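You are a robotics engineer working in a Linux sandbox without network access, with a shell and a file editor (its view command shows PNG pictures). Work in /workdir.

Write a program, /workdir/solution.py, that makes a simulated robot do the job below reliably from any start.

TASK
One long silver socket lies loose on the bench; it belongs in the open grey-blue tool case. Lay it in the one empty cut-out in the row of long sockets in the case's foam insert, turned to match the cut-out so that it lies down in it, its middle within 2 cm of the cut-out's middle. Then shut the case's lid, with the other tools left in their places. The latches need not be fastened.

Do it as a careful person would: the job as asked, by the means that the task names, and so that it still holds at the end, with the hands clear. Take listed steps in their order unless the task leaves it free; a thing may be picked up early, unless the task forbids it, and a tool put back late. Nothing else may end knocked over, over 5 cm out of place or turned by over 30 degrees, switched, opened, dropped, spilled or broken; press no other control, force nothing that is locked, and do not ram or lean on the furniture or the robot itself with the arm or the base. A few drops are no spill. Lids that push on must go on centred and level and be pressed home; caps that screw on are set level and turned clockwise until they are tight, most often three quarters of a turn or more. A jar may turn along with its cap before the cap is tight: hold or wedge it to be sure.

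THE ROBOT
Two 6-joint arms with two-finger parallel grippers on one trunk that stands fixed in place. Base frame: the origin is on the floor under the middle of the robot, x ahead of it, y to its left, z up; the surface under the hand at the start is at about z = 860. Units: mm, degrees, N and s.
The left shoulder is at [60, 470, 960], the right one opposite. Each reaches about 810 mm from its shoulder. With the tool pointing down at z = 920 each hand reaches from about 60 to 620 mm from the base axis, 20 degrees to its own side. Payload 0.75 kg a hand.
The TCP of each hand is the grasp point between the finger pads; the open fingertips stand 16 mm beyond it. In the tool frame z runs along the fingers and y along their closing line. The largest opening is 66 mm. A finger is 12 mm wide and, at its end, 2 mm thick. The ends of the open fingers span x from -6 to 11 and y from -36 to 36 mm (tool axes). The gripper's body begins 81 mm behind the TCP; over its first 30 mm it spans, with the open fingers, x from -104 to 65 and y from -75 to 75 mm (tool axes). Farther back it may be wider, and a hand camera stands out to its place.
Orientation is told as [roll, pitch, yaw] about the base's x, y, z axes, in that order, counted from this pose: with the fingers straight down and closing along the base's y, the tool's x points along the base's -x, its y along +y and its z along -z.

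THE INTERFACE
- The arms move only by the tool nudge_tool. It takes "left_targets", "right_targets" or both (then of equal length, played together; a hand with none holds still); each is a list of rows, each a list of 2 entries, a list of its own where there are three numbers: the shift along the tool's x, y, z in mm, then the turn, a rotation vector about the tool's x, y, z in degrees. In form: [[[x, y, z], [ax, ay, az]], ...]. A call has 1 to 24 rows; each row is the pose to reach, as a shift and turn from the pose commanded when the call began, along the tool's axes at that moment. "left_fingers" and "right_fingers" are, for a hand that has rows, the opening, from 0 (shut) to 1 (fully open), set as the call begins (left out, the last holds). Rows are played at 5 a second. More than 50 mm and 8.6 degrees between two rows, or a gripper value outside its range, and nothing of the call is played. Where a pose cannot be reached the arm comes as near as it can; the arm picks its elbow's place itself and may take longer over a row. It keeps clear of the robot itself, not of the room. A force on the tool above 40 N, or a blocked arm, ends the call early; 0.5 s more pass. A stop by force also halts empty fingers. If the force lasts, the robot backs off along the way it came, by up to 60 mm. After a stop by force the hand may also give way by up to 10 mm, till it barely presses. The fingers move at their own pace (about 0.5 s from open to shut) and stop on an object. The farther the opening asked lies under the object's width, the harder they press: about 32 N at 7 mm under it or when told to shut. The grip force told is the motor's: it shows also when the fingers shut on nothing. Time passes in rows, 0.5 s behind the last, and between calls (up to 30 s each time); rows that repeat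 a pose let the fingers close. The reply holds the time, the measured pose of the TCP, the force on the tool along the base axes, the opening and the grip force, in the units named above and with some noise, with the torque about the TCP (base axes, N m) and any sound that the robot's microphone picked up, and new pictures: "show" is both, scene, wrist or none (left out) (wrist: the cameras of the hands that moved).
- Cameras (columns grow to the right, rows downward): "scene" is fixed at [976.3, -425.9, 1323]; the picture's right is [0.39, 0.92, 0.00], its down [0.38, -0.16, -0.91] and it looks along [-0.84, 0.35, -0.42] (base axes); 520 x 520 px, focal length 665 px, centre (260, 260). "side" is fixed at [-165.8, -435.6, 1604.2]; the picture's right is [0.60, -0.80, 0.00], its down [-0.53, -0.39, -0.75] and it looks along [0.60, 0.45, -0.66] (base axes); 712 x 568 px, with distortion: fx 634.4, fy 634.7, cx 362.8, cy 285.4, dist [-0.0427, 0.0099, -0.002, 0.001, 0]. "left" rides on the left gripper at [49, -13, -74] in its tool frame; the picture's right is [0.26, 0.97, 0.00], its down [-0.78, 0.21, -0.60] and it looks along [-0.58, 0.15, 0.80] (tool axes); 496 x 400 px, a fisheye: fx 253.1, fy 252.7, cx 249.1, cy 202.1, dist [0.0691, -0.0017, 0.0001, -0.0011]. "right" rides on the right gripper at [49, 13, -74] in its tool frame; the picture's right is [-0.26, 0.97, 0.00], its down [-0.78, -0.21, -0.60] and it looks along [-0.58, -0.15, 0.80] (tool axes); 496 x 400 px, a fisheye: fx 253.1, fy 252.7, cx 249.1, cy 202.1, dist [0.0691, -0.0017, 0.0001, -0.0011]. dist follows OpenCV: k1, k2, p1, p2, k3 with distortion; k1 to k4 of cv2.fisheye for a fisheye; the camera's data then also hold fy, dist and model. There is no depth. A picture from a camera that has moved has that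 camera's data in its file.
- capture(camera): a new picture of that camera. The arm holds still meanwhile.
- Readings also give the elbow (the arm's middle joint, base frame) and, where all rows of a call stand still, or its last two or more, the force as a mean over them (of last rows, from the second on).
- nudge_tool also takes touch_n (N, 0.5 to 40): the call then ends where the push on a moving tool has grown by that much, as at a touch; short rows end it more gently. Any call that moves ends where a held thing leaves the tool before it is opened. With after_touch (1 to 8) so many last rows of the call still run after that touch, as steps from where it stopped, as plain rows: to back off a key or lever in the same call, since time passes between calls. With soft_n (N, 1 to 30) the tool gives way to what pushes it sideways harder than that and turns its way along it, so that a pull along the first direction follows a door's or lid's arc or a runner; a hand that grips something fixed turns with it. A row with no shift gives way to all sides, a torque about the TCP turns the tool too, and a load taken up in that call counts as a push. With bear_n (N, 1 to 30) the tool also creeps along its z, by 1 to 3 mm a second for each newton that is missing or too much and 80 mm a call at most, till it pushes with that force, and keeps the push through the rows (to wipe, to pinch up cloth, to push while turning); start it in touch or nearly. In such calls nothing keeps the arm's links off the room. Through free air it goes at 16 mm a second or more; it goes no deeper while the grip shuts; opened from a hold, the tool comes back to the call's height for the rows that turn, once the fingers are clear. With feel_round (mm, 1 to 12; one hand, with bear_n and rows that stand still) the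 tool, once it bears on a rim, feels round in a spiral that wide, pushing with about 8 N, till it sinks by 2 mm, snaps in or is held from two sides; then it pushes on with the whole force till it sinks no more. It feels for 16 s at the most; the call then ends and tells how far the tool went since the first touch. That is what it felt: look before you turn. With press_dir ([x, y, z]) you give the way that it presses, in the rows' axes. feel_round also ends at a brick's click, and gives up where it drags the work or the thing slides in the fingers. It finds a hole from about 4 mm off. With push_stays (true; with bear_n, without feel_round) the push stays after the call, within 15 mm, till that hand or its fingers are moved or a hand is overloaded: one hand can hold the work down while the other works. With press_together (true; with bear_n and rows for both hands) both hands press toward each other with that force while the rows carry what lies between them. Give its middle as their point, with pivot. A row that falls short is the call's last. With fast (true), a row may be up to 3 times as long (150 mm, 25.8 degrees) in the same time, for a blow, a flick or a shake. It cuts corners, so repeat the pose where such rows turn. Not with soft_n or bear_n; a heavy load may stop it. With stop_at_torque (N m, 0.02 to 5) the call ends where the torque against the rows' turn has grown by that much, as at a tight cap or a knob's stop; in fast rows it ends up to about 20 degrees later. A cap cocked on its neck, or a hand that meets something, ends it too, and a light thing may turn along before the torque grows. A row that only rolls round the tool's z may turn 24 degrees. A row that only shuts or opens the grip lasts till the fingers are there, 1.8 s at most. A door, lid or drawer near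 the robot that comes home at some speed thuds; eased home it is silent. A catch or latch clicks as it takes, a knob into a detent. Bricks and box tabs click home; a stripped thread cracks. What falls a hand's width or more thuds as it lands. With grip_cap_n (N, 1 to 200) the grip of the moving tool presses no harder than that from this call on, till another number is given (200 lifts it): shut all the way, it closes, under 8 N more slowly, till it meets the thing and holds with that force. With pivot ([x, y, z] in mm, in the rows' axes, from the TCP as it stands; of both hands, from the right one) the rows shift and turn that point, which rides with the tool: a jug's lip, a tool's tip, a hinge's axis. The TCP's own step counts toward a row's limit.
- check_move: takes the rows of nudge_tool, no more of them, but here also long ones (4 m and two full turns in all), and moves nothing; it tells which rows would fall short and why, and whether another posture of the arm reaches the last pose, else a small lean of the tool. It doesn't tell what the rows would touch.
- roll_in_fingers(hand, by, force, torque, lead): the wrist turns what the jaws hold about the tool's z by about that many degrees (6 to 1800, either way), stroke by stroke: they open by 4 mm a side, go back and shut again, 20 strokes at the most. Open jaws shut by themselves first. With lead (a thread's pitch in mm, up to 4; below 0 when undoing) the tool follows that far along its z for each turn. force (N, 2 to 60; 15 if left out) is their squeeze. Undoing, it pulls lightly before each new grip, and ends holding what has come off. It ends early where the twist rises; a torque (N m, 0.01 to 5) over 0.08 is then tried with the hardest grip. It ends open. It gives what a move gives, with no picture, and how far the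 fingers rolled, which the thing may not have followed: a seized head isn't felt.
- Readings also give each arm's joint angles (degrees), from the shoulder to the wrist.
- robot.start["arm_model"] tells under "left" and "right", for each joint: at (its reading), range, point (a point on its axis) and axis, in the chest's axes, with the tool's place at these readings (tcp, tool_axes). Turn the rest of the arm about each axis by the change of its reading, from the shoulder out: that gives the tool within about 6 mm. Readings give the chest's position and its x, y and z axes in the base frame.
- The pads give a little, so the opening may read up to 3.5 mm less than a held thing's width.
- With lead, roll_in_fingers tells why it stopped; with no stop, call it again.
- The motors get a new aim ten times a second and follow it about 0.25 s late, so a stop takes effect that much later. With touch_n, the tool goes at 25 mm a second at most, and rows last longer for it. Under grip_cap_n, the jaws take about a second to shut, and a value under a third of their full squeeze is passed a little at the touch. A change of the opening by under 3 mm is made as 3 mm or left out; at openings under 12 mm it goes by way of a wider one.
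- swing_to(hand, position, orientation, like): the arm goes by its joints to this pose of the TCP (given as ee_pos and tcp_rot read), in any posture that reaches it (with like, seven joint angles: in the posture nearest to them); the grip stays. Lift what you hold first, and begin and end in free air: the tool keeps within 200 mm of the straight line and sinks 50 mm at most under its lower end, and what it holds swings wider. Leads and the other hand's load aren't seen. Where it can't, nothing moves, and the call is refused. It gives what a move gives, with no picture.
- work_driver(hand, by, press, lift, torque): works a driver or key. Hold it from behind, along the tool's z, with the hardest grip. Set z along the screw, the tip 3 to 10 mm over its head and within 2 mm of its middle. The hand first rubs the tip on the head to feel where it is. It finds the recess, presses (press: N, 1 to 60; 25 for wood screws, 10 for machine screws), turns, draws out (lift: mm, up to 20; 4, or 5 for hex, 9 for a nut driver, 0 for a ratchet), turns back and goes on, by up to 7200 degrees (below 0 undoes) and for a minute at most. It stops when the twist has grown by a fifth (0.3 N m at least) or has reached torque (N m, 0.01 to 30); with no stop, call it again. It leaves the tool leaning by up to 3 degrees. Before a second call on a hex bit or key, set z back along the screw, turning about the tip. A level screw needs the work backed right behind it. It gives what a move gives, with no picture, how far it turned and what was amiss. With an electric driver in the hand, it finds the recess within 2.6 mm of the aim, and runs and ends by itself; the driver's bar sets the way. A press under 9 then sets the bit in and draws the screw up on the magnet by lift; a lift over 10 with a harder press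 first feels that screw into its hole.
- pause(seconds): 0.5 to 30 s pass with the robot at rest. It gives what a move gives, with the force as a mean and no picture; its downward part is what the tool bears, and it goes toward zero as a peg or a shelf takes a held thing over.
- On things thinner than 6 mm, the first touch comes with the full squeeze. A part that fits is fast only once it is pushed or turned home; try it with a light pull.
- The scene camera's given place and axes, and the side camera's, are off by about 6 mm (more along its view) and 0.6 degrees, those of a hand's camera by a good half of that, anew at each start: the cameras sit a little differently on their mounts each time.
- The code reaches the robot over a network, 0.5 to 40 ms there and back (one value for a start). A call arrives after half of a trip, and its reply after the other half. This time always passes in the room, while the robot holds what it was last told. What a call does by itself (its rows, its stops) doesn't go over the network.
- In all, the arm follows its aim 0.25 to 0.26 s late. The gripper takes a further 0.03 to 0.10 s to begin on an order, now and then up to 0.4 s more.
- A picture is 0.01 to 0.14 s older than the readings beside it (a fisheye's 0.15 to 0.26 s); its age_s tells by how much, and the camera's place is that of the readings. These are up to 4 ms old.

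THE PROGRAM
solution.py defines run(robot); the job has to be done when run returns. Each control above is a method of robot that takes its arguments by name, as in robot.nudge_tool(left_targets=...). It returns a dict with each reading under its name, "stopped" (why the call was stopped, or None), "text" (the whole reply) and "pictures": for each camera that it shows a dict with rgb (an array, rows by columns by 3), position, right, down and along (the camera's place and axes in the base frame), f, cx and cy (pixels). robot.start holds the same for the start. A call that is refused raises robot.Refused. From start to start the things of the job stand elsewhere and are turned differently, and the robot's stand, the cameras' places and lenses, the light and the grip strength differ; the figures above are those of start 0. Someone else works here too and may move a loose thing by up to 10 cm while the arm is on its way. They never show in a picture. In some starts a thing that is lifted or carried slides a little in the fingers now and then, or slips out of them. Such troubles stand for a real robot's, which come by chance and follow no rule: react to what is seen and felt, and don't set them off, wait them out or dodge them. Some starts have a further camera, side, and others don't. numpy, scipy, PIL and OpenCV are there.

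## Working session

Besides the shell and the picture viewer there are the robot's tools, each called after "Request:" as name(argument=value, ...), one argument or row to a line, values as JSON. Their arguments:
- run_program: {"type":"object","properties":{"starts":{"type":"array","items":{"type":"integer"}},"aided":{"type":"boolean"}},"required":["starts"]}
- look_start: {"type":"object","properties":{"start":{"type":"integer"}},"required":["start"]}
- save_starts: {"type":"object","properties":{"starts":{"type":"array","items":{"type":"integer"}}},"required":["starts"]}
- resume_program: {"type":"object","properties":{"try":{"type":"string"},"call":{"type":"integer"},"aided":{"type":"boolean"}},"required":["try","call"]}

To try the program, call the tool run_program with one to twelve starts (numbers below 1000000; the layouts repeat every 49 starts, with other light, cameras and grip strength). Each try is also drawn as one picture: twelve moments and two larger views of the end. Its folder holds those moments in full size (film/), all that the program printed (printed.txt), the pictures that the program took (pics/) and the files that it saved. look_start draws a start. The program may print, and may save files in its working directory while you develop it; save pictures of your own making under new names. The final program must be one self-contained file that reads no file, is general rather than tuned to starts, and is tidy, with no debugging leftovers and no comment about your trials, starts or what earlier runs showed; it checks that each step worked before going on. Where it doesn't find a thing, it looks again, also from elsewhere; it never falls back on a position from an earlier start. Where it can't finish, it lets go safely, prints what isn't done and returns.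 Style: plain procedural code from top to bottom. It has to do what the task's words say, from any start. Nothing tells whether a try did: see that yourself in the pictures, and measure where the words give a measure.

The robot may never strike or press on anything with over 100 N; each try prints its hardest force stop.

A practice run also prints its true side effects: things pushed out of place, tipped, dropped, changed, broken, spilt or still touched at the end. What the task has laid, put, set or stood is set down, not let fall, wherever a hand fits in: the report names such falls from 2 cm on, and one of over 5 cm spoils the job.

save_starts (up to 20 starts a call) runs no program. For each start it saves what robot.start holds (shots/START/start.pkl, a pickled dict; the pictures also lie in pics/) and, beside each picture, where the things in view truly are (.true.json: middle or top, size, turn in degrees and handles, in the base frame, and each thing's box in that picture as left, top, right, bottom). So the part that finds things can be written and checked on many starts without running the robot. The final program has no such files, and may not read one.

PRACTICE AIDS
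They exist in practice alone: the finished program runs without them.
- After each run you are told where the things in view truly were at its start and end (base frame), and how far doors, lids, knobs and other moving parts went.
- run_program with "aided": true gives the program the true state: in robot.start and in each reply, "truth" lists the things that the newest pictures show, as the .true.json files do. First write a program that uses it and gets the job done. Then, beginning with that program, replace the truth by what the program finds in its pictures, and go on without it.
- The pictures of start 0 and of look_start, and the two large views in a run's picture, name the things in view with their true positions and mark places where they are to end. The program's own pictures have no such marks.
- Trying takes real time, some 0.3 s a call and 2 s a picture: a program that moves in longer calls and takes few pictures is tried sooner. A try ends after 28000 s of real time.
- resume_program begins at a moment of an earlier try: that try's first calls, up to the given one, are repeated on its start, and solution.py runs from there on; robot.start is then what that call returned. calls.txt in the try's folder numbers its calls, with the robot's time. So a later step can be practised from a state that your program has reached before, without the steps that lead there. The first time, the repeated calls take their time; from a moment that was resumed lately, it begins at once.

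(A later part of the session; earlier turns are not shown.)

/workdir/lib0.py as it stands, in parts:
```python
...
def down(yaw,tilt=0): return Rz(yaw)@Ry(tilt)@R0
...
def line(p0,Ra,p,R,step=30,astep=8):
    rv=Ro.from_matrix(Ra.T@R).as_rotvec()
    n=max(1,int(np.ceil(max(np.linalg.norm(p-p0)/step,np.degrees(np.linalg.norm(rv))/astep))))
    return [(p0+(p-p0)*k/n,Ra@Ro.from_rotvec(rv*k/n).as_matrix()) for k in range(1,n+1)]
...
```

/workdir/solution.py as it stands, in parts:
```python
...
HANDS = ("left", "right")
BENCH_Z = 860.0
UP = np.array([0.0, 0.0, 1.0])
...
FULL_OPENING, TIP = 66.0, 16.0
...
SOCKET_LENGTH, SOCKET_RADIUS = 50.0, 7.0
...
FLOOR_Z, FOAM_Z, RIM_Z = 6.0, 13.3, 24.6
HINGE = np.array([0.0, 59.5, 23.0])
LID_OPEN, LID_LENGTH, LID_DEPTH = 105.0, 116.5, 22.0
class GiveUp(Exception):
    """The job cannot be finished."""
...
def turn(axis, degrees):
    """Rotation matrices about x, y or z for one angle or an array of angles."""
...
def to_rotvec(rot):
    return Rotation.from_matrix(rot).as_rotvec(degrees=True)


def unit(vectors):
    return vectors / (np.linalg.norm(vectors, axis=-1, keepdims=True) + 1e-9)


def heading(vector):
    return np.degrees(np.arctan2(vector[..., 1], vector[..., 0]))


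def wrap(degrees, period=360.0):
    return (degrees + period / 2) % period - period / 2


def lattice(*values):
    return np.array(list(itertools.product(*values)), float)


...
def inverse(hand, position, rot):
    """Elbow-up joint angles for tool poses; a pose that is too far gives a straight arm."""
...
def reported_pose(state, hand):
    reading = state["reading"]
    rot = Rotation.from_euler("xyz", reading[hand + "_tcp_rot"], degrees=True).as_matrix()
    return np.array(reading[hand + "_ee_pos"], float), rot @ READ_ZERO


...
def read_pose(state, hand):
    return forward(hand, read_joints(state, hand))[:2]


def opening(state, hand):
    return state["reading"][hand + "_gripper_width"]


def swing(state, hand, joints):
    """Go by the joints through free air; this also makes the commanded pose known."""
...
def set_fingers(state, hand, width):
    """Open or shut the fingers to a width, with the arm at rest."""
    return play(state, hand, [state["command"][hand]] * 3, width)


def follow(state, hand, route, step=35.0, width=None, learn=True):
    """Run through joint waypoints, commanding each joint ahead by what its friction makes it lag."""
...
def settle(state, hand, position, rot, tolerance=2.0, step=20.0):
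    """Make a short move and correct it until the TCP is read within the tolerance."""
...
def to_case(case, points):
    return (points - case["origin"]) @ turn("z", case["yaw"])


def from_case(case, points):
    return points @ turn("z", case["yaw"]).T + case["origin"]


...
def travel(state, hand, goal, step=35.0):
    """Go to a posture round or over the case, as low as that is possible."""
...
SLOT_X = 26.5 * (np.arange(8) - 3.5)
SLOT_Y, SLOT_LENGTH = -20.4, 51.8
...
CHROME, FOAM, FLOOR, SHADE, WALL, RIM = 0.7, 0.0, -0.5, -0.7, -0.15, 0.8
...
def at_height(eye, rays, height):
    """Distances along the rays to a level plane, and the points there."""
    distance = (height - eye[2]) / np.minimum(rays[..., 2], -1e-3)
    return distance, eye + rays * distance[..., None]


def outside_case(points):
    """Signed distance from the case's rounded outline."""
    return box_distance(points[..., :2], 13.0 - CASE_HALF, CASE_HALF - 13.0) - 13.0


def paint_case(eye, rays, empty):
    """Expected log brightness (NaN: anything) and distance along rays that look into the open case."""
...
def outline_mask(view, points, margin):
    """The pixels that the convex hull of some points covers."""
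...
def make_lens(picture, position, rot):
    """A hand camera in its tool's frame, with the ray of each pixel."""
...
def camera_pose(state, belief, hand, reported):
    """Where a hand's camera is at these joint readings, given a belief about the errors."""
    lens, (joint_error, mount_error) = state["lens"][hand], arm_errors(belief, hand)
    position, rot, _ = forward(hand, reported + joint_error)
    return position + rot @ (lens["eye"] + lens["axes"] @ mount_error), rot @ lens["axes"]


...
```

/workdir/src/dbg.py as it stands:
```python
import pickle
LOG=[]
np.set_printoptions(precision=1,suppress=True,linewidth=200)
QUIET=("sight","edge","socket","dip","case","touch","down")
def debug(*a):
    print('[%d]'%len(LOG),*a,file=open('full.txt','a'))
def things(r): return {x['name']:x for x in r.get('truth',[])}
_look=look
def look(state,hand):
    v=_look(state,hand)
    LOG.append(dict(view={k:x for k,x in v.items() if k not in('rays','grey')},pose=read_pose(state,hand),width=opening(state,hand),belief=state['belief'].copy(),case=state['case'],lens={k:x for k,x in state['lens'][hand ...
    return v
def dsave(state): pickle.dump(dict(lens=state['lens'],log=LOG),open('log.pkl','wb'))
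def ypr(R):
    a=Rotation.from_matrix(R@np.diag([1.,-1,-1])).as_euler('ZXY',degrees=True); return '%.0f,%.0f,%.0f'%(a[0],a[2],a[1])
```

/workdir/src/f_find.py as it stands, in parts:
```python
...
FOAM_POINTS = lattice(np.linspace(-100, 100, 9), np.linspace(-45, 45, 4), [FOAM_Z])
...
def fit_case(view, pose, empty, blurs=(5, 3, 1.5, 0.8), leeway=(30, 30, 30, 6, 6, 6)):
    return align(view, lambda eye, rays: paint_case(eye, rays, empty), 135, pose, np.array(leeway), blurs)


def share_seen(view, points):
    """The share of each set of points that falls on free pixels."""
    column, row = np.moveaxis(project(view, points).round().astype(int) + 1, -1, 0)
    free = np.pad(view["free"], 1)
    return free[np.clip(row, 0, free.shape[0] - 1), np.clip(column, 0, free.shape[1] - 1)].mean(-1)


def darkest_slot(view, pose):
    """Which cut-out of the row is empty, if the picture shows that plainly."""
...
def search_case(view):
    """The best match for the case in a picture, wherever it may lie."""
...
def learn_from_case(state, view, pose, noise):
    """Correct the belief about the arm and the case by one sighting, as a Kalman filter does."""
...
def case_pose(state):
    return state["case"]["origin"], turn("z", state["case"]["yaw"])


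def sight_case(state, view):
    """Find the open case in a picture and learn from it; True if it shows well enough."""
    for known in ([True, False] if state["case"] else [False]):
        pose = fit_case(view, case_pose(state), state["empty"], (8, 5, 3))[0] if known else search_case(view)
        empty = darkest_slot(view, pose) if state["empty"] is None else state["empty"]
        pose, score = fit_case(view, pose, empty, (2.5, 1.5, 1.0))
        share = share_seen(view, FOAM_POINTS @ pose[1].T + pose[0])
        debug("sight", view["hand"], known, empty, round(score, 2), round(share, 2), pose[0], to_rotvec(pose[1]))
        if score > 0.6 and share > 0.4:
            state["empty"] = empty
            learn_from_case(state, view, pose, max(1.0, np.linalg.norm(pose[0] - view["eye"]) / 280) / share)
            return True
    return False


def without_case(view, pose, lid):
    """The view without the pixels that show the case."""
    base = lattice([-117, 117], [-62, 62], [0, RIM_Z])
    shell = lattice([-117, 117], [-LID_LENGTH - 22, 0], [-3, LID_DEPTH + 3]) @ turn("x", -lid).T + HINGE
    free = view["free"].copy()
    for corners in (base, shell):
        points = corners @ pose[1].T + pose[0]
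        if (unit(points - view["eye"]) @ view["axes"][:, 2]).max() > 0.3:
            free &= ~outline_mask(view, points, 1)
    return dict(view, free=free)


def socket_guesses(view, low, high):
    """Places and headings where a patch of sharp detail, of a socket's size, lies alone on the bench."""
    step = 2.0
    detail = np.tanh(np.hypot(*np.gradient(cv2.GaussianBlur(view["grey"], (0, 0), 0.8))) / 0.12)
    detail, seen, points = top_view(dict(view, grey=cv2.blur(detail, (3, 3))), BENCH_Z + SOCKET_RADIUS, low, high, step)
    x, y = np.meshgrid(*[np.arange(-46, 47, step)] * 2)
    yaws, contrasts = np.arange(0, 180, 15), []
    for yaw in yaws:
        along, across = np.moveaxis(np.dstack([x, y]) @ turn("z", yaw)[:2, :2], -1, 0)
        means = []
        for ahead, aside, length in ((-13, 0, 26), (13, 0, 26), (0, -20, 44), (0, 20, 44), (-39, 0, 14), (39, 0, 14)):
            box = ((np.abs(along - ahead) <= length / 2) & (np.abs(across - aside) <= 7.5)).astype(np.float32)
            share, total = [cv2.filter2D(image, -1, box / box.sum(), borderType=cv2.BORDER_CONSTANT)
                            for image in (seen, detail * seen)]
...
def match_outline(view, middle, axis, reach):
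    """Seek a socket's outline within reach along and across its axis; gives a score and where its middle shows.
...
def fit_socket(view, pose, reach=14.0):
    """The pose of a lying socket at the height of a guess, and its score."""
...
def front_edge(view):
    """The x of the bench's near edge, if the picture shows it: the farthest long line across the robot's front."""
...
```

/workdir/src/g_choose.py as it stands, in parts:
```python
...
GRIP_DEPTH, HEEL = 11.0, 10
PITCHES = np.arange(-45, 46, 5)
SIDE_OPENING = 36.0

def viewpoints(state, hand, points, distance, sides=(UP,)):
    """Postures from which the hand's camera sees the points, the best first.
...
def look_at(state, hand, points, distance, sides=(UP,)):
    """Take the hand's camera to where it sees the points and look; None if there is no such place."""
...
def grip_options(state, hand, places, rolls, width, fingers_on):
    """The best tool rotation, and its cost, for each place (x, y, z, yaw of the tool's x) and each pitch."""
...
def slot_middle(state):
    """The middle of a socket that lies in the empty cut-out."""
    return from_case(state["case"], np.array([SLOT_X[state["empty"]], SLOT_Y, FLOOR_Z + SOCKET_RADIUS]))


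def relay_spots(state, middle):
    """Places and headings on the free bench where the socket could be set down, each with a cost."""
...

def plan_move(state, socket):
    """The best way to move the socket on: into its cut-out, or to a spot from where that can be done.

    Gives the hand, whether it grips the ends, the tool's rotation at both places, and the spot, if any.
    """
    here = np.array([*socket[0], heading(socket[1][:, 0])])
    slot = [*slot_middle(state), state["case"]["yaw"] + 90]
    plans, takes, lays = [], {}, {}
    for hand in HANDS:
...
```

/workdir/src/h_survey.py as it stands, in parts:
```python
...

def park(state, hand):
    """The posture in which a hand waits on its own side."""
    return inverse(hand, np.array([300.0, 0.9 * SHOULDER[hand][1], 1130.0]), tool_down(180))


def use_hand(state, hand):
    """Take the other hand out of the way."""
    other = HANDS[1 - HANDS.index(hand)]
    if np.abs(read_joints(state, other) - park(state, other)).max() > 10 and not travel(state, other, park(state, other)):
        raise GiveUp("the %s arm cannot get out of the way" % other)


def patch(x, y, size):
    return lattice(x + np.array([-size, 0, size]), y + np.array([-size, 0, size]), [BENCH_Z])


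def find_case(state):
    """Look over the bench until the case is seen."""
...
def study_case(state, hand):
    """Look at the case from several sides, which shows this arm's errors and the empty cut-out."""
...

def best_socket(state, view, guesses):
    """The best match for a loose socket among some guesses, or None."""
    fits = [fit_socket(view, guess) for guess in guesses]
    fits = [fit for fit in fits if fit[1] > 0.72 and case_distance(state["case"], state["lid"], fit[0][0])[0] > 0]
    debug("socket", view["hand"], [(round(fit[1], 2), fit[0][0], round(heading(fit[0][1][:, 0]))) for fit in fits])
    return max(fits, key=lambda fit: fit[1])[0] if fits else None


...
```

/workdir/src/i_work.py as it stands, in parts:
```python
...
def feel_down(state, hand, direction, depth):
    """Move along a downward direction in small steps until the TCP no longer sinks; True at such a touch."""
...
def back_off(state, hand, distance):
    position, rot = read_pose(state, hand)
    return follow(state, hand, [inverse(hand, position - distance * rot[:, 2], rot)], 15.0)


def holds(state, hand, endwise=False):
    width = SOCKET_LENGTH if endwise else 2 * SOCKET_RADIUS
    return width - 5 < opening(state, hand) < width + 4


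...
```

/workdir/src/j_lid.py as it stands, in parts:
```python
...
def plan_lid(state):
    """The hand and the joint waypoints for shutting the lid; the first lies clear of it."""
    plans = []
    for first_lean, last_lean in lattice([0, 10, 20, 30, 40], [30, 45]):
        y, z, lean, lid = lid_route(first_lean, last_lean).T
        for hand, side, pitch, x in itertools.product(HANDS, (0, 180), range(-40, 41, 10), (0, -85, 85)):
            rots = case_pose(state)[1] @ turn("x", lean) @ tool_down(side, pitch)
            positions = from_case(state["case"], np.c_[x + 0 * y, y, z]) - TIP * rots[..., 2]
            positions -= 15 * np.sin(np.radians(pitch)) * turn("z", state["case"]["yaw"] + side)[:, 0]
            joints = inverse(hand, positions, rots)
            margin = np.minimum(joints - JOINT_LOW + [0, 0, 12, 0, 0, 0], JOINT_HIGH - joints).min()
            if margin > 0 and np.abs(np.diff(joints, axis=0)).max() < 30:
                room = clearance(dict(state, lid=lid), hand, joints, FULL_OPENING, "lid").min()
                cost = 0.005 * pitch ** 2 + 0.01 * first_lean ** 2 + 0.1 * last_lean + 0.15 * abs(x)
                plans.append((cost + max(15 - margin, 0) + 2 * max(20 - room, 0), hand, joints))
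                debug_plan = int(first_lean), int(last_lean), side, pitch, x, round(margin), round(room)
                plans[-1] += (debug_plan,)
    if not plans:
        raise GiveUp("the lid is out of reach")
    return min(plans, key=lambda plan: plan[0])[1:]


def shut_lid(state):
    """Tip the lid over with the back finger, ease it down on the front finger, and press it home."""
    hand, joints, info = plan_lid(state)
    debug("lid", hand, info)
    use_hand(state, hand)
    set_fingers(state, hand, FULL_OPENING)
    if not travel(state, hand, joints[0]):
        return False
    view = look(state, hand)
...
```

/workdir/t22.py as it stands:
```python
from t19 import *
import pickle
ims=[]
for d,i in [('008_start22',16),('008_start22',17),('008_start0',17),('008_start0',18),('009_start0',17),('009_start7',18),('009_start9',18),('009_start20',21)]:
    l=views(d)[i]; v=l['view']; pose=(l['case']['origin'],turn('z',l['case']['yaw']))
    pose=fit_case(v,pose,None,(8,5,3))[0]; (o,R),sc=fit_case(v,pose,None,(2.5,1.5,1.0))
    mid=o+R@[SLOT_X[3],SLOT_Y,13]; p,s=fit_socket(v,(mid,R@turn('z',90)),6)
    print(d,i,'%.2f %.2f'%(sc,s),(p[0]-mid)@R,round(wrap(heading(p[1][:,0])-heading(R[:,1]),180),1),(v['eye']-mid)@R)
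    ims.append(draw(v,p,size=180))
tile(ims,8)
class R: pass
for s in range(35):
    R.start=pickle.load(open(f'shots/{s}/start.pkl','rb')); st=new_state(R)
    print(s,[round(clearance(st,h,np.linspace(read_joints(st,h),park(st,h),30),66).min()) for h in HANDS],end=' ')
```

View /workdir/v/a.png

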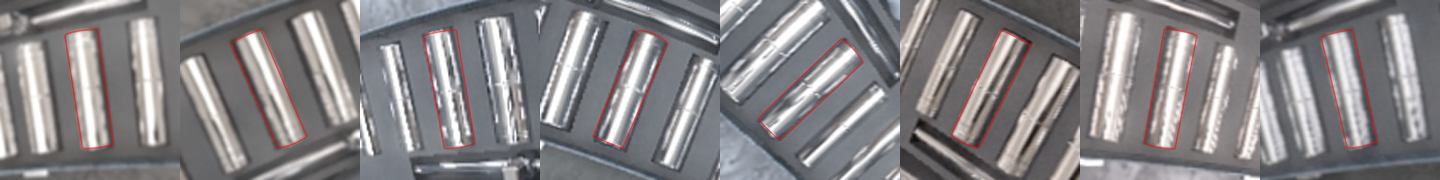

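```bash
cd /workdir && python - <<'EOF'
s=open('src/f_find.py').read()
a=s.index('def sight_case'); b=s.index('def without_case')
s=s[:a]+'''def sight_case(state, view):
    """Find the open case in a picture and learn from it; True if it shows well enough."""
    for known in ([True, False] if state["case"] else [False]):
        pose = fit_case(view, case_pose(state), state["empty"], (8, 5, 3))[0] if known else search_case(view)
        empty = darkest_slot(view, pose) if state["empty"] is None else state["empty"]
        pose, score = max((fit_case(view, pose, gap, (2.5, 1.5, 1.0)) for gap in {empty, None}), key=lambda fit: fit[1])
        share = share_seen(view, FOAM_POINTS @ pose[1].T + pose[0])
        debug("sight", view["hand"], known, empty, round(score, 2), round(share, 2), pose[0], to_rotvec(pose[1]))
        if score > 0.56 and share > 0.4:
            state["empty"] = empty
            learn_from_case(state, view, pose, max(1.0, np.linalg.norm(pose[0] - view["eye"]) / 280) / share)
            return True
    return False


def refit_case(state, view):
    """The pose that the case has in this very picture, or None if it is not about where it is believed."""
    pose, score = fit_case(view, case_pose(state), state["empty"], (6, 4, 2, 1, 0.6), (8, 8, 4, 1, 1, 2))
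    debug("case", round(score, 2), to_case(state["case"], pose[0]), to_rotvec(case_pose(state)[1].T @ pose[1]))
    return pose if score > 0.45 else None


def lies_in_slot(view, pose, slot):
    """True if a socket fills the cut-out. Seen from aside, an end that rests on the foam shows out of line."""
    ends = lattice([SLOT_X[slot]], SLOT_Y + np.array([-25, 25]), [FLOOR_Z + SOCKET_RADIUS])
    around = (lattice([-15, 15], [-32, 32], [0]) + ends.mean(0)) @ pose[1].T + pose[0]
    alone = dict(view, free=view["free"] & outline_mask(view, around, 0))
    own, score = fit_case(alone, pose, None, (2.5, 1.5, 1.0, 0.8), (8, 8, 0.01, 0.01, 0.01, 12))
    front, back = (ends @ own[1].T + own[0] - pose[0]) @ pose[1] - ends
    debug("slot", round(score, 2), front, back, "eye", (view["eye"] - pose[0]) @ pose[1] - ends.mean(0))
    return score > 0.5 and np.abs(front + back).max() / 2 < 2.0 and abs(front[0] - back[0]) < 2.0


def stray_in_case(view, pose, slot):
    """The pose of a socket that lies on top of the foam or the tools, from what is bright where it should be dark."""
    eye, rays = (view["eye"] - pose[0]) @ pose[1], view["rays"] @ (view["axes"].T @ pose[1])
    model = paint_case(eye, rays.reshape(-1, 3), slot)[0].reshape(view["free"].shape)
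    on_foam = at_height(eye, rays, FOAM_Z)[1]
    bare = ((model == FOAM) | (model <= FLOOR) & (on_foam[..., 1] < 7)) & (outside_case(on_foam) < -4)
    pixel = np.linalg.norm(eye) / view["focal"][0]
    bare = cv2.erode((bare & view["free"]).astype(np.uint8), np.ones((1 + 2 * int(1 + 1.2 / pixel),) * 2, np.uint8)) > 0
    if not bare.any():
        return None
    bright = bare & (view["grey"] > np.median(view["grey"][bare]) + 0.45)
    points = at_height(eye, rays[bright], FOAM_Z + SOCKET_RADIUS)[1]
    for _ in range(3):
        debug("stray area", round(len(points) * pixel ** 2))
        if len(points) * pixel ** 2 < 50:
            return None
        points = points[np.linalg.norm(points - np.median(points, 0), axis=1) < 36]
    axis = np.linalg.eigh(np.cov(points.T))[1][:, -1]
    along = np.percentile((points - points.mean(0)) @ axis, [2, 98]).mean()
    guess = pose[1] @ (points.mean(0) + along * axis) + pose[0], turn("z", heading(pose[1] @ axis))
    socket, score = fit_socket(view, guess, 7.0)
    debug("stray", (guess[0] - pose[0]) @ pose[1], round(heading(axis)), "fit", round(score, 2), (socket[0] - pose[0]) @ pose[1], round(heading(socket[1][:, 0] @ pose[1])))
    return socket if score > 0.3 else guess


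'''+s[b:]
open('src/f_find.py','w').write(s)

s=open('src/g_choose.py').read()
s=s.replace("SIDE_OPENING = 36.0","SIDE_OPENING, NARROW_OPENING = 36.0, 24.0")
a=s.index('def plan_move')
s=s[:a]+'''def in_case(state, socket):
    return outside_case(to_case(state["case"], socket[0])) < 0


def plan_move(state, socket):
    """The best way to move the socket on: into its cut-out, or to a spot from where that can be done.

    Gives the hand, whether it grips the ends, its opening, the tool's rotation at both places, and the
    spot, if any. A socket that lies askew in the case goes to the bench first, to be gripped afresh.
    """
    here = np.array([*socket[0], heading(socket[1][:, 0])])
    slot = [*slot_middle(state), state["case"]["yaw"] + 90]
    stray = in_case(state, socket)
    width, ground = (NARROW_OPENING, "foam") if stray else (SIDE_OPENING, "bench")
    plans, takes, lays = [], {}, {}
    for hand in HANDS:
        lay_cost, lay = grip_options(state, hand, slot, (-15, -8, 0, 8, 15), NARROW_OPENING, "foam")
        lays[hand] = np.r_[lay_cost[0, HEEL // 5:], [np.inf] * (HEEL // 5)]
        take_cost, take = takes[hand] = grip_options(state, hand, here, (-10, 0, 10), width, ground)
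        pitch = np.argmin(take_cost[0] + lays[hand])
        plans.append({"cost": np.inf if stray else take_cost[0, pitch] + lays[hand][pitch], "hand": hand, "spot": None,
                      "endwise": False, "width": width, "take": take[0, pitch], "leave": lay[0, pitch + HEEL // 5]})
    if min(plan["cost"] for plan in plans) > 35:
        spots, spot_cost = relay_spots(state, socket[0])
        sideways = {hand: grip_options(state, hand, spots, (-10, 0, 10), SIDE_OPENING, "bench") for hand in HANDS}
        onward = 25 + spot_cost + np.min([(sideways[hand][0] + lays[hand]).min(1) for hand in HANDS], 0)
        change = np.abs(PITCHES[:, None] - PITCHES)
        for hand, endwise in itertools.product(HANDS, {False, not stray}):
            (take_cost, take), (leave_cost, leave) = takes[hand], sideways[hand]
            if endwise:
                take_cost, take = grip_options(state, hand, here + [0, 0, 0, 90], [0], FULL_OPENING, "bench")
                leave_cost, leave = grip_options(state, hand, spots + [0, 0, 0, 90], [0], FULL_OPENING, "bench")
            extra = 15 + 0.1 * change if endwise else np.where(change <= 5, change, np.inf)
            total = take_cost.T + extra + (leave_cost + onward[:, None])[:, None]
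            spot, first, second = np.unravel_index(np.argmin(total), total.shape)
            plans.append({"cost": total.min(), "hand": hand, "spot": spots[spot, :3], "endwise": endwise,
                          "width": FULL_OPENING if endwise else width,
                          "take": take[0, first], "leave": leave[spot, second]})
    plan = min(plans, key=lambda plan: plan["cost"])
    if plan["cost"] == np.inf:
        raise GiveUp("no hand can take the socket where it lies")
    return plan


'''
open('src/g_choose.py','w').write(s)

s=open('src/h_survey.py').read()
a=s.index('def best_socket')
s=s[:a]+'''def inspect_case(state, hand):
    """Look into the case from aside. Gives whether the socket lies in its cut-out, and else its pose if it is there."""
    for distance, viewer in itertools.product((230, 300, 380), sorted(HANDS, key=lambda other: other != hand)):
        points, across = from_case(state["case"], FOAM_POINTS), case_pose(state)[1][:, 0]
        sides = [unit(UP + 0.6 * across), unit(UP - 0.6 * across)]
        if not len(viewpoints(state, viewer, points, distance, sides)):
            continue
        use_hand(state, viewer)
        view = look_at(state, viewer, points, distance, sides)
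        if view and sight_case(state, view):
            pose = fit_case(view, case_pose(state), None, (4, 2.5, 1.5, 1.0))[0]
            if lies_in_slot(view, pose, state["empty"]):
                return True, None
            return False, stray_in_case(view, pose, state["empty"])
    raise GiveUp("the inside of the case cannot be seen")


def bench_sockets(state, view, guesses):
    """The good matches for a loose socket on the bench among some guesses, the best first."""
    fits = [fit_socket(view, guess) for guess in guesses]
    debug("socket", view["hand"], [(round(fit[1], 2), fit[0][0][:2], round(heading(fit[0][1][:, 0]))) for fit in fits if fit[1] > 0.3])
    return [socket for socket, score in sorted(fits, key=lambda fit: -fit[1])
            if score > 0.36 and socket[0][0] > (state["edge"] or 0) + 4 and not in_case(state, socket)]


def socket_near(state, view, socket):
    """The socket in a picture, if it lies near where it is expected."""
    if in_case(state, socket):
        pose = refit_case(state, view)
        return pose and stray_in_case(view, pose, state["empty"])
    view = without_case(view, case_pose(state), state["lid"])
    guesses = socket_guesses(view, socket[0][:2] - 110, socket[0][:2] + 110)
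    near = [guess for guess in guesses if np.linalg.norm(guess[0] - socket[0]) < 60]
    return next(iter(bench_sockets(state, view, [socket] + near[:3])), None)


def find_socket(state, places):
    """Look over the bench for the loose socket, and confirm it by a second, closer look."""
    for x, y in places:
        hand = "left" if y > 0 else "right"
        use_hand(state, hand)
        view = look_at(state, hand, patch(x, y, 70), 330)
        if not view:
            continue
        view = without_case(view, case_pose(state), state["lid"])
        if state["edge"] is None and state["sightings"][hand] > 1:
            state["edge"] = front_edge(view)
        guesses = socket_guesses(view, ((state["edge"] or 220) - 40, y - 330), (600, y + 330))
        for guess in [guess for guess in bench_sockets(state, view, guesses) if guess[0][0] < FARTHEST][:2]:
            view = look_at(state, hand, patch(*guess[0][:2], 25), 220)
            socket = view and socket_near(state, view, guess)
            if socket:
                return socket
    raise GiveUp("the loose socket was not found")


'''
s=s.replace('''def park(state, hand):''','''FARTHEST = 540.0
SOCKET_PLACES = [(330, 120), (420, 160), (350, 280), (320, -40), (350, -200), (350, -380), (460, 20), (460, -250)]


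def park(hand):''').replace('park(state, other)','park(other)')
open('src/h_survey.py','w').write(s)

s=open('src/i_work.py').read()
a=s.index('def holds')
s=s[:a]+'''def holds(state, plan):
    width = SOCKET_LENGTH if plan["endwise"] else 2 * SOCKET_RADIUS
    return width - 5 < opening(state, plan["hand"]) < width + 4


def fingertip_height(state, hand):
    position, rot = read_pose(state, hand)
    tips = lattice([-6, 8], np.array([-1, 1]) * (opening(state, hand) / 2 + 1), [TIP])
    return (position + tips @ rot.T)[:, 2].min()


def come_astride(state, plan, socket):
    """Bring the open fingers down on both sides of the socket, by sight and at last by touch.

    Gives where the socket was last seen, and whether the fingers are in place.
    """
    hand, rot = plan["hand"], plan["take"]
    if not travel(state, hand, inverse(hand, socket[0] - (GRIP_DEPTH + 55) * rot[:, 2], rot)):
        return socket, False
    for back, touch in ((25, False), (12, True), (6, True), (6, True)):
        seen = socket_near(state, look(state, hand), socket)
        if not seen:
            return None, False
        twist = wrap(heading(seen[1][:, 0]) - heading(socket[1][:, 0]), 180)
        if np.linalg.norm(seen[0] - socket[0]) > 30 or abs(twist) > 20:
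            return seen, False
        socket, rot = seen, turn("z", twist) @ rot
        miss = (socket[0] - read_pose(state, hand)[0]) @ read_pose(state, hand)[1]
        debug("astride", back, miss, round(twist))
        if back == 6 and (np.abs(miss[:2]) < ([3, 5] if plan["endwise"] else [5, 5])).all():
            return socket, True
        if back == 6:
            back_off(state, hand, 8)
        if not settle(state, hand, socket[0] - (GRIP_DEPTH + back) * rot[:, 2], rot, 1.5):
            return socket, False
        if touch and not feel_down(state, hand, rot[:, 2], 28):
            return socket, False
        if touch and in_case(state, socket):
            return socket, True
        if touch:
            eye = camera_pose(state, state["belief"], hand, inverse(hand, *reported_pose(state, hand)))[0]
            socket = at_height(eye, socket[0] - eye, fingertip_height(state, hand) + SOCKET_RADIUS)[1], socket[1]
    return socket, False


def pick_up(state, plan, socket):
    """Grip the socket and lift it. Gives where it was last seen, and its pose in the tool if it is held."""
    hand = plan["hand"]
    use_hand(state, hand)
    set_fingers(state, hand, plan["width"])
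    socket, astride = come_astride(state, plan, socket)
    position, rot = read_pose(state, hand)
    if astride:
        follow(state, hand, [inverse(hand, position + 0.7 * UP, rot)], learn=False)
        set_fingers(state, hand, 0)
        debug("gripped", opening(state, hand), (socket[0] - position) @ rot, read_pose(state, hand)[0] - position)
        if not holds(state, plan):
            set_fingers(state, hand, plan["width"])
    back_off(state, hand, 35)
    if not astride:
        return socket, None
    if not holds(state, plan):
        return None, None
    along = rot[:, 1] if plan["endwise"] else rot[:, 0]
    return socket, ((socket[0] - position) @ rot * [1, 0, 1], rot.T @ turn("z", heading(along)))


def set_down(state, plan, held, spot, rot):
    """Put the socket on the bench. Gives where it should lie, or None if it was not put there."""
    hand, goal = plan["hand"], spot - rot @ held[0]
    arrived = (travel(state, hand, inverse(hand, goal - 45 * rot[:, 2], rot))
               and follow(state, hand, [inverse(hand, goal - 18 * rot[:, 2], rot)], 15.0)
               and holds(state, plan) and feel_down(state, hand, rot[:, 2], 45) and holds(state, plan))
    if not arrived:
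        return None
    position, rot = read_pose(state, hand)
    follow(state, hand, [inverse(hand, position + 0.5 * UP, rot)], learn=False)
    set_fingers(state, hand, FULL_OPENING if plan["endwise"] else 30)
    back_off(state, hand, 55)
    middle = position + rot @ held[0]
    return np.array([*middle[:2], BENCH_Z + SOCKET_RADIUS]), turn("z", heading(rot @ held[1][:, 0]))


def held_and_case(state, hand, held):
    """From one picture: the socket's pose in the tool, and the pose of the case (None if it is not there)."""
    view = look(state, hand)
    position, rot = read_pose(state, hand)
    unmasked = dict(view, free=state["lens"][hand]["free"])
    middle, axis = position + rot @ held[0], rot @ held[1][:, 0]
    stayed, slid = [match_outline(unmasked, middle, axis, (reach, 2.0)) for reach in (1.5, 12.0)]
    score, point = slid if slid[0] > max(stayed[0] + 0.1, 0.42) else stayed
    debug("held", opening(state, hand), round(stayed[0], 2), (stayed[1] - position) @ rot, round(slid[0], 2), (slid[1] - position) @ rot)
    if score > 0.35:
        held = (point - position) @ rot * [1, 0.6, 1], held[1]
    corners = (lattice([-28, 28], [-8, 8], [-8, 8]) @ held[1].T + held[0]) @ rot.T + position
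    return held, refit_case(state, dict(view, free=view["free"] & ~outline_mask(view, corners, 2)))


def lay_in(state, plan, held):
    """Dip one end of the socket into the cut-out, slide it up to the end wall and let the socket down."""
    hand, rot = plan["hand"], plan["leave"]
    if not travel(state, hand, inverse(hand, slot_middle(state) - (GRIP_DEPTH + 45) * rot[:, 2], rot)):
        return
    for height, tolerance in ((24, 2.0), (16, 1.0), (16, 0.8)):
        held, case = held_and_case(state, hand, held)
        if not (case and holds(state, plan)):
            return
        axis = rot @ held[1][:, 0]
        toward = case[1][:, 1] * np.sign(case[1][:, 1] @ axis)
        rot = turn("z", heading(toward) - heading(axis)) @ rot
        slot = case[0] + case[1] @ [SLOT_X[state["empty"]], SLOT_Y, FLOOR_Z + SOCKET_RADIUS]
        goal = slot - 5 * toward + height * UP - rot @ held[0]
        debug("dip", round(np.degrees(np.arcsin(-axis[2])), 1), "move", (goal - read_pose(state, hand)[0]) @ case[1])
        if not settle(state, hand, goal, rot, tolerance):
            return
    if SABOTAGE and sabotage(state, hand, goal, rot, toward): return
    if not (feel_down(state, hand, -UP, 20) and holds(state, plan)):
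        return
    position = read_pose(state, hand)[0]
    follow(state, hand, [inverse(hand, np.r_[(goal + 10.5 * toward)[:2], position[2]], rot)], 3.0, learn=False)
    debug("down", (position - goal) @ case[1], "slid", (read_pose(state, hand)[0] - goal) @ case[1], state["reading"][hand + "_ft_force"])
    set_fingers(state, hand, 22)
    state["doubt"][18:, 18:] += np.diag([25.0, 25.0, 1.0])
    back_off(state, hand, 50)


'''
open('src/i_work.py','w').write(s)

s=open('src/j_lid.py').read()
a=s.index('def shut_lid')
s=s[:a]+'''def swing_lid(state, hand, joints):
    """Tip the lid over with the back finger and ease it down on the front finger; True if the tools are hidden then."""
    use_hand(state, hand)
    set_fingers(state, hand, FULL_OPENING)
    if not travel(state, hand, joints[0]):
        return False
    before = state["case"]["origin"]
    sight_case(state, look(state, hand))
    if np.linalg.norm(state["case"]["origin"] - before) > 12 or not follow(state, hand, joints[1:2], 15.0):
        return False
    follow(state, hand, joints[2:], 5.0, learn=False)
    shut = refit_case(state, look(state, hand)) is None
    position, rot = read_pose(state, hand)
    follow(state, hand, [inverse(hand, position + 40 * UP, rot)], 15.0)
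    return shut


def press_lid(state, hand):
    """Press the lid home with the fingertips; True if they meet it as low as a shut lid is."""
    set_fingers(state, hand, 8)
    top = from_case(state["case"], np.array([0, -32, HINGE[2] + LID_DEPTH]))
    places = [[*top + 30 * UP, yaw] for yaw in range(0, 180, 30)]
    cost, rots = grip_options(state, hand, places, (-20, -10, 0, 10, 20), 8, "foam")
    rot = rots.reshape(-1, 3, 3)[np.argmin(cost)]
    debug("press", ypr(rot), round(cost.min()))
    touched = (travel(state, hand, inverse(hand, top - TIP * rot[:, 2] + 40 * UP, rot))
               and settle(state, hand, top - TIP * rot[:, 2] + 18 * UP, rot) and feel_down(state, hand, -UP, 28))
    gap = fingertip_height(state, hand) - top[2]
    debug("lid gap", touched, round(gap, 1))
    back_off(state, hand, 60)
    return touched and abs(gap) < 12


'''
s=s.replace('''                debug_plan = int(first_lean), int(last_lean), side, pitch, x, round(margin), round(room)
                plans[-1] += (debug_plan,)
''','''                debug_plan[round(plans[-1][0], 6)] = int(first_lean), int(last_lean), side, pitch, x, round(margin), round(room)
''').replace('''    return min(plans, key=lambda plan: plan[0])[1:]''','''    debug("lid plan", debug_plan[round(min(plan[0] for plan in plans), 6)])
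    return min(plans, key=lambda plan: plan[0])[1:]''')
open('src/j_lid.py','w').write(s)

open('src/k_run.py','w').write('''# ---------------------------------------------------------------- the job

def get_ready(state):
    """Learn the cameras, park the hands, and find the case and its empty cut-out."""
    for hand in HANDS:
        state["lens"][hand] = make_lens(state["reading"]["pictures"][hand], *reported_pose(state, hand))
    for hand in HANDS:
        swing(state, hand, park(hand))
    find_case(state)
    for hand in HANDS[::-1]:
        study_case(state, hand)
    if state["empty"] is None:
        raise GiveUp("no empty cut-out was found")


def stow_socket(state):
    """Move the socket, by way of the bench if need be, until it is seen to lie in its cut-out. Gives the hand used."""
    socket, places = None, list(SOCKET_PLACES)
    for _ in range(10):
        socket = socket or find_socket(state, places)
        plan = plan_move(state, socket)
        hand, was = plan["hand"], socket
        debug("PLAN", hand, round(plan["cost"]), plan["endwise"], plan["spot"], ypr(plan["take"]), ypr(plan["leave"]), "edge", state["edge"])
        places = [was[0][:2]] + ([] if plan["spot"] is None else [plan["spot"][:2]]) + SOCKET_PLACES
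        socket, held = pick_up(state, plan, socket)
        if socket and not held:
            continue
        if held and plan["spot"] is None:
            socket = lay_in(state, plan, held)
        elif held:
            socket = set_down(state, plan, held, plan["spot"], plan["leave"])
        if holds(state, plan):
            inspect_case(state, hand)
            socket = set_down(state, plan, held, was[0], plan["take"])
        if holds(state, plan):
            raise GiveUp("the socket could not be put down")
        if not socket:
            set_fingers(state, hand, SIDE_OPENING)
            seated, socket = inspect_case(state, hand)
            if seated:
                return hand
    raise GiveUp("the socket does not stay in its cut-out")


def shut_case(state):
    """Shut the lid and press it home."""
    for _ in range(3):
        hand, joints = plan_lid(state)
        if swing_lid(state, hand, joints):
            state["lid"] = 0.0
            if press_lid(state, hand):
                return
            state["lid"] = LID_OPEN
        inspect_case(state, hand)
    raise GiveUp("the lid does not shut")


def withdraw(state):
    """Set down whatever is still held, and park both hands."""
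    for hand in state["command"]:
        if state["reading"][hand + "_grip_force"] > 5 and opening(state, hand) > 9:
            feel_down(state, hand, -UP, fingertip_height(state, hand) - BENCH_Z + 10)
            set_fingers(state, hand, min(opening(state, hand) + 12, FULL_OPENING))
            back_off(state, hand, 50)
        travel(state, hand, park(hand))


def run(robot):
    state = new_state(robot)
    undone = "the socket is not in its cut-out and the lid is not shut"
    try:
        get_ready(state)
        stow_socket(state)
        undone = "the lid is not shut"
        shut_case(state)
    except (GiveUp, robot.Refused) as reason:
        print("Not done: %s (%s)." % (undone, reason))
    try:
        withdraw(state)
    except robot.Refused as reason:
        print("Not done: the hands are not parked (%s)." % reason)
''')

open('src/dbg.py','a').write('''
debug_plan={}
SABOTAGE=[]
_run=run
def run(robot):
    global new_state
    box=[]; _new=new_state
    def new_state(r): box.append(_new(r)); return box[0]
    try: _run(robot)
    finally: dsave(box[0])
def sabotage(state,hand,goal,rot,toward):
    along,side,twist=SABOTAGE.pop(0); debug('SABOTAGE',along,side,twist)
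    r=turn('z',twist)@rot
    g=goal+(5+along)*toward+side*np.cross(UP,toward)
    if twist: settle(state,hand,goal+14*UP,rot); settle(state,hand,g+14*UP,r)
    else: settle(state,hand,g+3*UP,r)
    feel_down(state,hand,-UP,30); set_fingers(state,hand,22); back_off(state,hand,50)
    return True
''')
EOF
cat > build.sh <<'EOF'
#!/bin/bash
cd /workdir; cat src/[a-z]_*.py src/dbg.py > solution.py; echo "$1" >> solution.py; python -m pyflakes solution.py 2>/dev/null | head; python -c "import ast;ast.parse(open('solution.py').read())"
EOF
chmod +x build.sh; echo 'debug_plan={}' >> dev.py; ./build.sh ""; sed -i 's/park(st,h)/park(h)/' t22.py
```

```text
(no output)
```

Request:
run_program(
  starts=[3,4,18,29],
)

```text
start 3: the program ran to its end; ended at 207 s after 128 calls; force stops 0; side effects: none; picture: runs/010_start3/film.png
truly, at the start (base frame, mm): 10 mm deep socket middle [335.0, 100.0, 867.0], turned -90.0 degrees; tool case foam top [395.0, -88.0, 874.0], turned -13.0 degrees; tool case lid middle [415.0, 3.0, 933.0], turned to 105.0 degrees (shut 0.0, open 105.0); tool case left latch middle [370.0, 18.0, 1006.0], turned to 80.0 degrees (shut 0.0, open 80.0); tool case right latch middle [463.0, -3.0, 1006.0], turned to 80.0 degrees (shut 0.0, open 80.0); spinner handle middle [378.0, -48.0, 877.0], turned -103.0 degrees; 12 mm deep socket middle [326.0, -95.0, 874.0], turned -13.0 degrees; 13 mm deep socket middle [300.0, -90.0, 875.0], turned -13.0 degrees; 11 mm deep socket middle [350.0, -101.0, 874.0], turned -13.0 degrees; tee handle head middle [356.0, -65.0, 875.0], slid to -0.0 (shut 0.0, open 47.0); sliding tee handle middle [356.0, -65.0, 872.0], turned -13.0 degrees; 9 mm deep socket middle [403.0, -113.0, 872.0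], turned -13.0 degrees; 8 mm deep socket middle [429.0, -118.0, 872.0], turned -13.0 degrees; tool case middle [395.0, -90.0, 872.0], turned -13.0 degrees; 7 mm deep socket middle [455.0, -124.0, 872.0], turned -12.0 degrees; 6 mm deep socket middle [481.0, -130.0, 872.0], turned -12.0 degrees
truly, at the end (base frame, mm): 10 mm deep socket middle [378.0, -102.0, 873.0], turned -12.0 degrees; tool case foam top [397.0, -83.0, 874.0], turned -12.0 degrees; tool case lid middle [397.0, -83.0, 904.0], turned to -0.0 degrees (shut 0.0, open 105.0); parts tray middle [550.0, 385.0, 870.0], turned -94.0 degrees; tool case left latch middle [335.0, -143.0, 890.0], turned to 79.6 degrees (shut 0.0, open 80.0); tool case right latch middle [430.0, -163.0, 890.0], turned to 79.6 degrees (shut 0.0, open 80.0); 11 mm deep socket middle [352.0, -97.0, 874.0], turned -12.0 degrees; 12 mm deep socket middle [328.0, -92.0, 874.0], turned -12.0 degrees; 9 mm deep socket middle [405.0, -108.0, 872.0], turned -12.0 degrees; 13 mm deep socket middle [302.0, -87.0, 875.0], turned -12.0 degrees; 8 mm deep socket middle [431.0, -113.0, 872.0], turned -12.0 degrees; 7 mm deep socket middle [457.0, -118.0, 872.0], turned -11.0 degrees; 6 mm deep socket middle [483.0, -124.0, 872.0], turned -11.0 degrees; tool case middle [396.0, -85.0, 872.0], turned -12.0 degrees; microfibre cloth middle [620.0, -560.0, 866.0], its own corners [[508.0, -482.0, 863.0], [534.0, -655.0, 863.0], [731.0, -638.0, 864.0], [706.0, -453.0, 863.0]], 95% lying open; tee handle head middle [357.0, -61.0, 875.0], slid to -0.0 (shut 0.0, open 47.0)
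truly, parts that move: tool case lid turns from 0 (shut) to 105 (open) degrees: 105 at the start, -0 to 105 on the way, -0 at the end; tool case left latch turns from 0 (shut) to 80 (open) degrees: 80 at the start, 79.6 to 80 on the way, 79.6 at the end; tool case right latch turns from 0 (shut) to 80 (open) degrees: 80 at the start, 79.6 to 80 on the way, 79.6 at the end; tee handle head slides from 0 (shut) to 47 (open) mm: -0 at the start, -0 to -0 on the way, -0 at the end; universal joint cross turns from 0 (shut) to 40 (open) degrees: 0 at the start, 0 to 0 on the way, -0 at the end; universal joint tip turns from 0 (shut) to 40 (open) degrees: 0 at the start, 0 to 0 on the way, -0 at the end; breaker bar head turns from 0 (shut) to 90 (open) degrees: -0 at the start, -0 to -0 on the way, -0 at the end

start 4: the program ran to its end; ended at 163 s after 88 calls; force stops 0; side effects: none; picture: runs/010_start4/film.png
truly, at the start (base frame, mm): 10 mm deep socket middle [335.0, 150.0, 867.0], turned -90.0 degrees; tool case foam top [372.0, -52.0, 874.0], turned -19.0 degrees; tool case lid middle [402.0, 36.0, 933.0], turned to 105.0 degrees (shut 0.0, open 105.0); tool case left latch middle [358.0, 56.0, 1006.0], turned to 80.0 degrees (shut 0.0, open 80.0); tool case right latch middle [449.0, 25.0, 1006.0], turned to 80.0 degrees (shut 0.0, open 80.0); 13 mm deep socket middle [278.0, -43.0, 875.0], turned -19.0 degrees; 12 mm deep socket middle [303.0, -52.0, 874.0], turned -19.0 degrees; 11 mm deep socket middle [326.0, -60.0, 874.0], turned -19.0 degrees; tee handle head middle [336.0, -25.0, 875.0], slid to -0.0 (shut 0.0, open 47.0); sliding tee handle middle [336.0, -25.0, 872.0], turned -19.0 degrees; 9 mm deep socket middle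 [377.0, -77.0, 872.0], turned -19.0 degrees; spinner handle middle [359.0, -11.0, 877.0], turned -109.0 degrees; tool case middle [371.0, -54.0, 872.0], turned -19.0 degrees; 8 mm deep socket middle [402.0, -86.0, 872.0], turned -19.0 degrees; 7 mm deep socket middle [427.0, -95.0, 872.0], turned -19.0 degrees; 6 mm deep socket middle [452.0, -103.0, 872.0], turned -19.0 degrees
truly, at the end (base frame, mm): 10 mm deep socket middle [347.0, -62.0, 873.0], turned -20.0 degrees; tool case foam top [368.0, -47.0, 874.0], turned -20.0 degrees; tool case lid middle [368.0, -47.0, 904.0], turned to -0.0 degrees (shut 0.0, open 105.0); tool case right latch middle [388.0, -130.0, 890.0], turned to 79.8 degrees (shut 0.0, open 80.0); tool case left latch middle [298.0, -97.0, 890.0], turned to 79.8 degrees (shut 0.0, open 80.0); microfibre cloth middle [620.0, -511.0, 866.0], its own corners [[508.0, -432.0, 863.0], [534.0, -605.0, 863.0], [731.0, -588.0, 864.0], [706.0, -403.0, 863.0]], 95% lying open; 7 mm deep socket middle [421.0, -90.0, 872.0], turned -21.0 degrees; 8 mm deep socket middle [396.0, -81.0, 872.0], turned -20.0 degrees; 6 mm deep socket middle [446.0, -100.0, 872.0], turned -21.0 degrees; 9 mm deep socket middle [371.0, -72.0, 872.0], turned -20.0 degrees; breaker bar head middle [576.0, 211.0, 866.0], turned to -0.0 degrees (shut 0.0, open 90.0)
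truly, parts that move: tool case lid turns from 0 (shut) to 105 (open) degrees: 105 at the start, -0 to 105 on the way, -0 at the end; tool case left latch turns from 0 (shut) to 80 (open) degrees: 80 at the start, 79.8 to 80 on the way, 79.8 at the end; tool case right latch turns from 0 (shut) to 80 (open) degrees: 80 at the start, 79.8 to 80 on the way, 79.8 at the end; tee handle head slides from 0 (shut) to 47 (open) mm: -0 at the start, -0 to -0 on the way, -0 at the end; breaker bar head turns from 0 (shut) to 90 (open) degrees: -0 at the start, -0 to -0 on the way, -0 at the end; universal joint tip turns from 0 (shut) to 40 (open) degrees: 0 at the start, 0 to 0 on the way, 0 at the end; universal joint cross turns from 0 (shut) to 40 (open) degrees: 0 at the start, 0 to 0 on the way, -0 at the end; ratchet drive square turns from 0 (shut) to 360 (open) degrees: -0 at the start, -0 to -0 on the way, -0 at the end

start 18: the program ran to its end; ended at 212 s after 120 calls; force stops 0; side effects: none; picture: runs/010_start18/film.png
truly, at the start (base frame, mm): 10 mm deep socket middle [385.0, 100.0, 867.0], turned -90.0 degrees; tool case foam top [471.0, -42.0, 874.0], turned -25.0 degrees; tool case lid middle [511.0, 42.0, 933.0], turned to 105.0 degrees (shut 0.0, open 105.0); tool case left latch middle [469.0, 67.0, 1006.0], turned to 80.0 degrees (shut 0.0, open 80.0); 13 mm deep socket middle [378.0, -23.0, 875.0], turned -25.0 degrees; 12 mm deep socket middle [402.0, -34.0, 874.0], turned -25.0 degrees; 11 mm deep socket middle [424.0, -45.0, 874.0], turned -25.0 degrees; spinner handle middle [463.0, 0.0, 877.0], turned -115.0 degrees; tee handle head middle [438.0, -12.0, 875.0], slid to -0.0 (shut 0.0, open 47.0); sliding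 tee handle middle [438.0, -12.0, 872.0], turned -25.0 degrees; tool case right latch middle [556.0, 26.0, 1006.0], turned to 80.0 degrees (shut 0.0, open 80.0); 9 mm deep socket middle [473.0, -68.0, 872.0], turned -26.0 degrees; tool case middle [470.0, -44.0, 872.0], turned -25.0 degrees; 8 mm deep socket middle [497.0, -79.0, 872.0], turned -26.0 degrees; 7 mm deep socket middle [521.0, -90.0, 872.0], turned -25.0 degrees; 6 mm deep socket middle [545.0, -102.0, 872.0], turned -25.0 degrees
truly, at the end (base frame, mm): 10 mm deep socket middle [445.0, -60.0, 873.0], turned -26.0 degrees; tool case foam top [467.0, -47.0, 874.0], turned -26.0 degrees; tool case lid middle [467.0, -47.0, 904.0], turned to -0.0 degrees (shut 0.0, open 105.0); parts tray middle [600.0, 385.0, 870.0], turned -94.0 degrees; tool case right latch middle [478.0, -132.0, 890.0], turned to 79.7 degrees (shut 0.0, open 80.0); tool case left latch middle [392.0, -89.0, 890.0], turned to 79.7 degrees (shut 0.0, open 80.0)
truly, parts that move: tool case lid turns from 0 (shut) to 105 (open) degrees: 105 at the start, -0 to 105 on the way, -0 at the end; tool case left latch turns from 0 (shut) to 80 (open) degrees: 80 at the start, 79.7 to 80 on the way, 79.7 at the end; tee handle head slides from 0 (shut) to 47 (open) mm: -0 at the start, -0 to -0 on the way, -0 at the end; tool case right latch turns from 0 (shut) to 80 (open) degrees: 80 at the start, 79.7 to 80 on the way, 79.7 at the end; breaker bar head turns from 0 (shut) to 90 (open) degrees: -0 at the start, -0 to -0 on the way, -0 at the end; universal joint cross turns from 0 (shut) to 40 (open) degrees: 0 at the start, 0 to 0 on the way, -0 at the end; universal joint tip turns from 0 (shut) to 40 (open) degrees: 0 at the start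, 0 to 0 on the way, 0 at the end

start 29: the program ran to its end; ended at 209 s after 140 calls; force stops 0; side effects: none; picture: runs/010_start29/film.png
truly, at the start (base frame, mm): 10 mm deep socket middle [385.0, 150.0, 867.0], turned -90.0 degrees; tool case foam top [402.0, -12.0, 874.0], turned -33.0 degrees; tool case lid middle [453.0, 66.0, 933.0], turned to 105.0 degrees (shut 0.0, open 105.0); tool case left latch middle [416.0, 96.0, 1006.0], turned to 80.0 degrees (shut 0.0, open 80.0); tool case right latch middle [496.0, 44.0, 1006.0], turned to 80.0 degrees (shut 0.0, open 80.0); spinner handle middle [400.0, 31.0, 877.0], turned -123.0 degrees; 12 mm deep socket middle [335.0, 5.0, 874.0], turned -33.0 degrees; 11 mm deep socket middle [356.0, -8.0, 874.0], turned -33.0 degrees; 13 mm deep socket middle [313.0, 20.0, 875.0], turned -33.0 degrees; 9 mm deep socket middle [401.0, -38.0, 872.0], turned -34.0 degrees; tee handle head middle [373.0, 23.0, 875.0], slid to -0.0 (shut 0.0, open 47.0); sliding tee handle middle [373.0, 23.0, 872.0], turned -33.0 degrees; 8 mm deep socket middle [423.0, -52.0, 872.0], turned -34.0 degrees; tool case middle [401.0, -13.0, 872.0], turned -33.0 degrees; 7 mm deep socket middle [445.0, -67.0, 872.0], turned -33.0 degrees; 6 mm deep socket middle [467.0, -81.0, 872.0], turned -33.0 degrees
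truly, at the end (base frame, mm): 10 mm deep socket middle [376.0, -19.0, 873.0], turned 146.0 degrees; tool case foam top [399.0, -9.0, 874.0], turned -34.0 degrees; tool case lid middle [399.0, -9.0, 904.0], turned to -0.0 degrees (shut 0.0, open 105.0); parts tray middle [600.0, 435.0, 870.0], turned -94.0 degrees; tool case right latch middle [399.0, -95.0, 890.0], turned to 79.8 degrees (shut 0.0, open 80.0)
truly, parts that move: tool case lid turns from 0 (shut) to 105 (open) degrees: 105 at the start, -0 to 105 on the way, -0 at the end; tool case left latch turns from 0 (shut) to 80 (open) degrees: 80 at the start, 79.8 to 80 on the way, 79.8 at the end; tool case right latch turns from 0 (shut) to 80 (open) degrees: 80 at the start, 79.8 to 80 on the way, 79.8 at the end; tee handle head slides from 0 (shut) to 47 (open) mm: -0 at the start, -0 to -0 on the way, -0 at the end; universal joint tip turns from 0 (shut) to 40 (open) degrees: 0 at the start, 0 to 0 on the way, 0 at the end; universal joint cross turns from 0 (shut) to 40 (open) degrees: 0 at the start, 0 to 0 on the way, -0 at the end; breaker bar head turns from 0 (shut) to 90 (open) degrees: -0 at the start, -0 to -0 on the way, -0 at the end
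```

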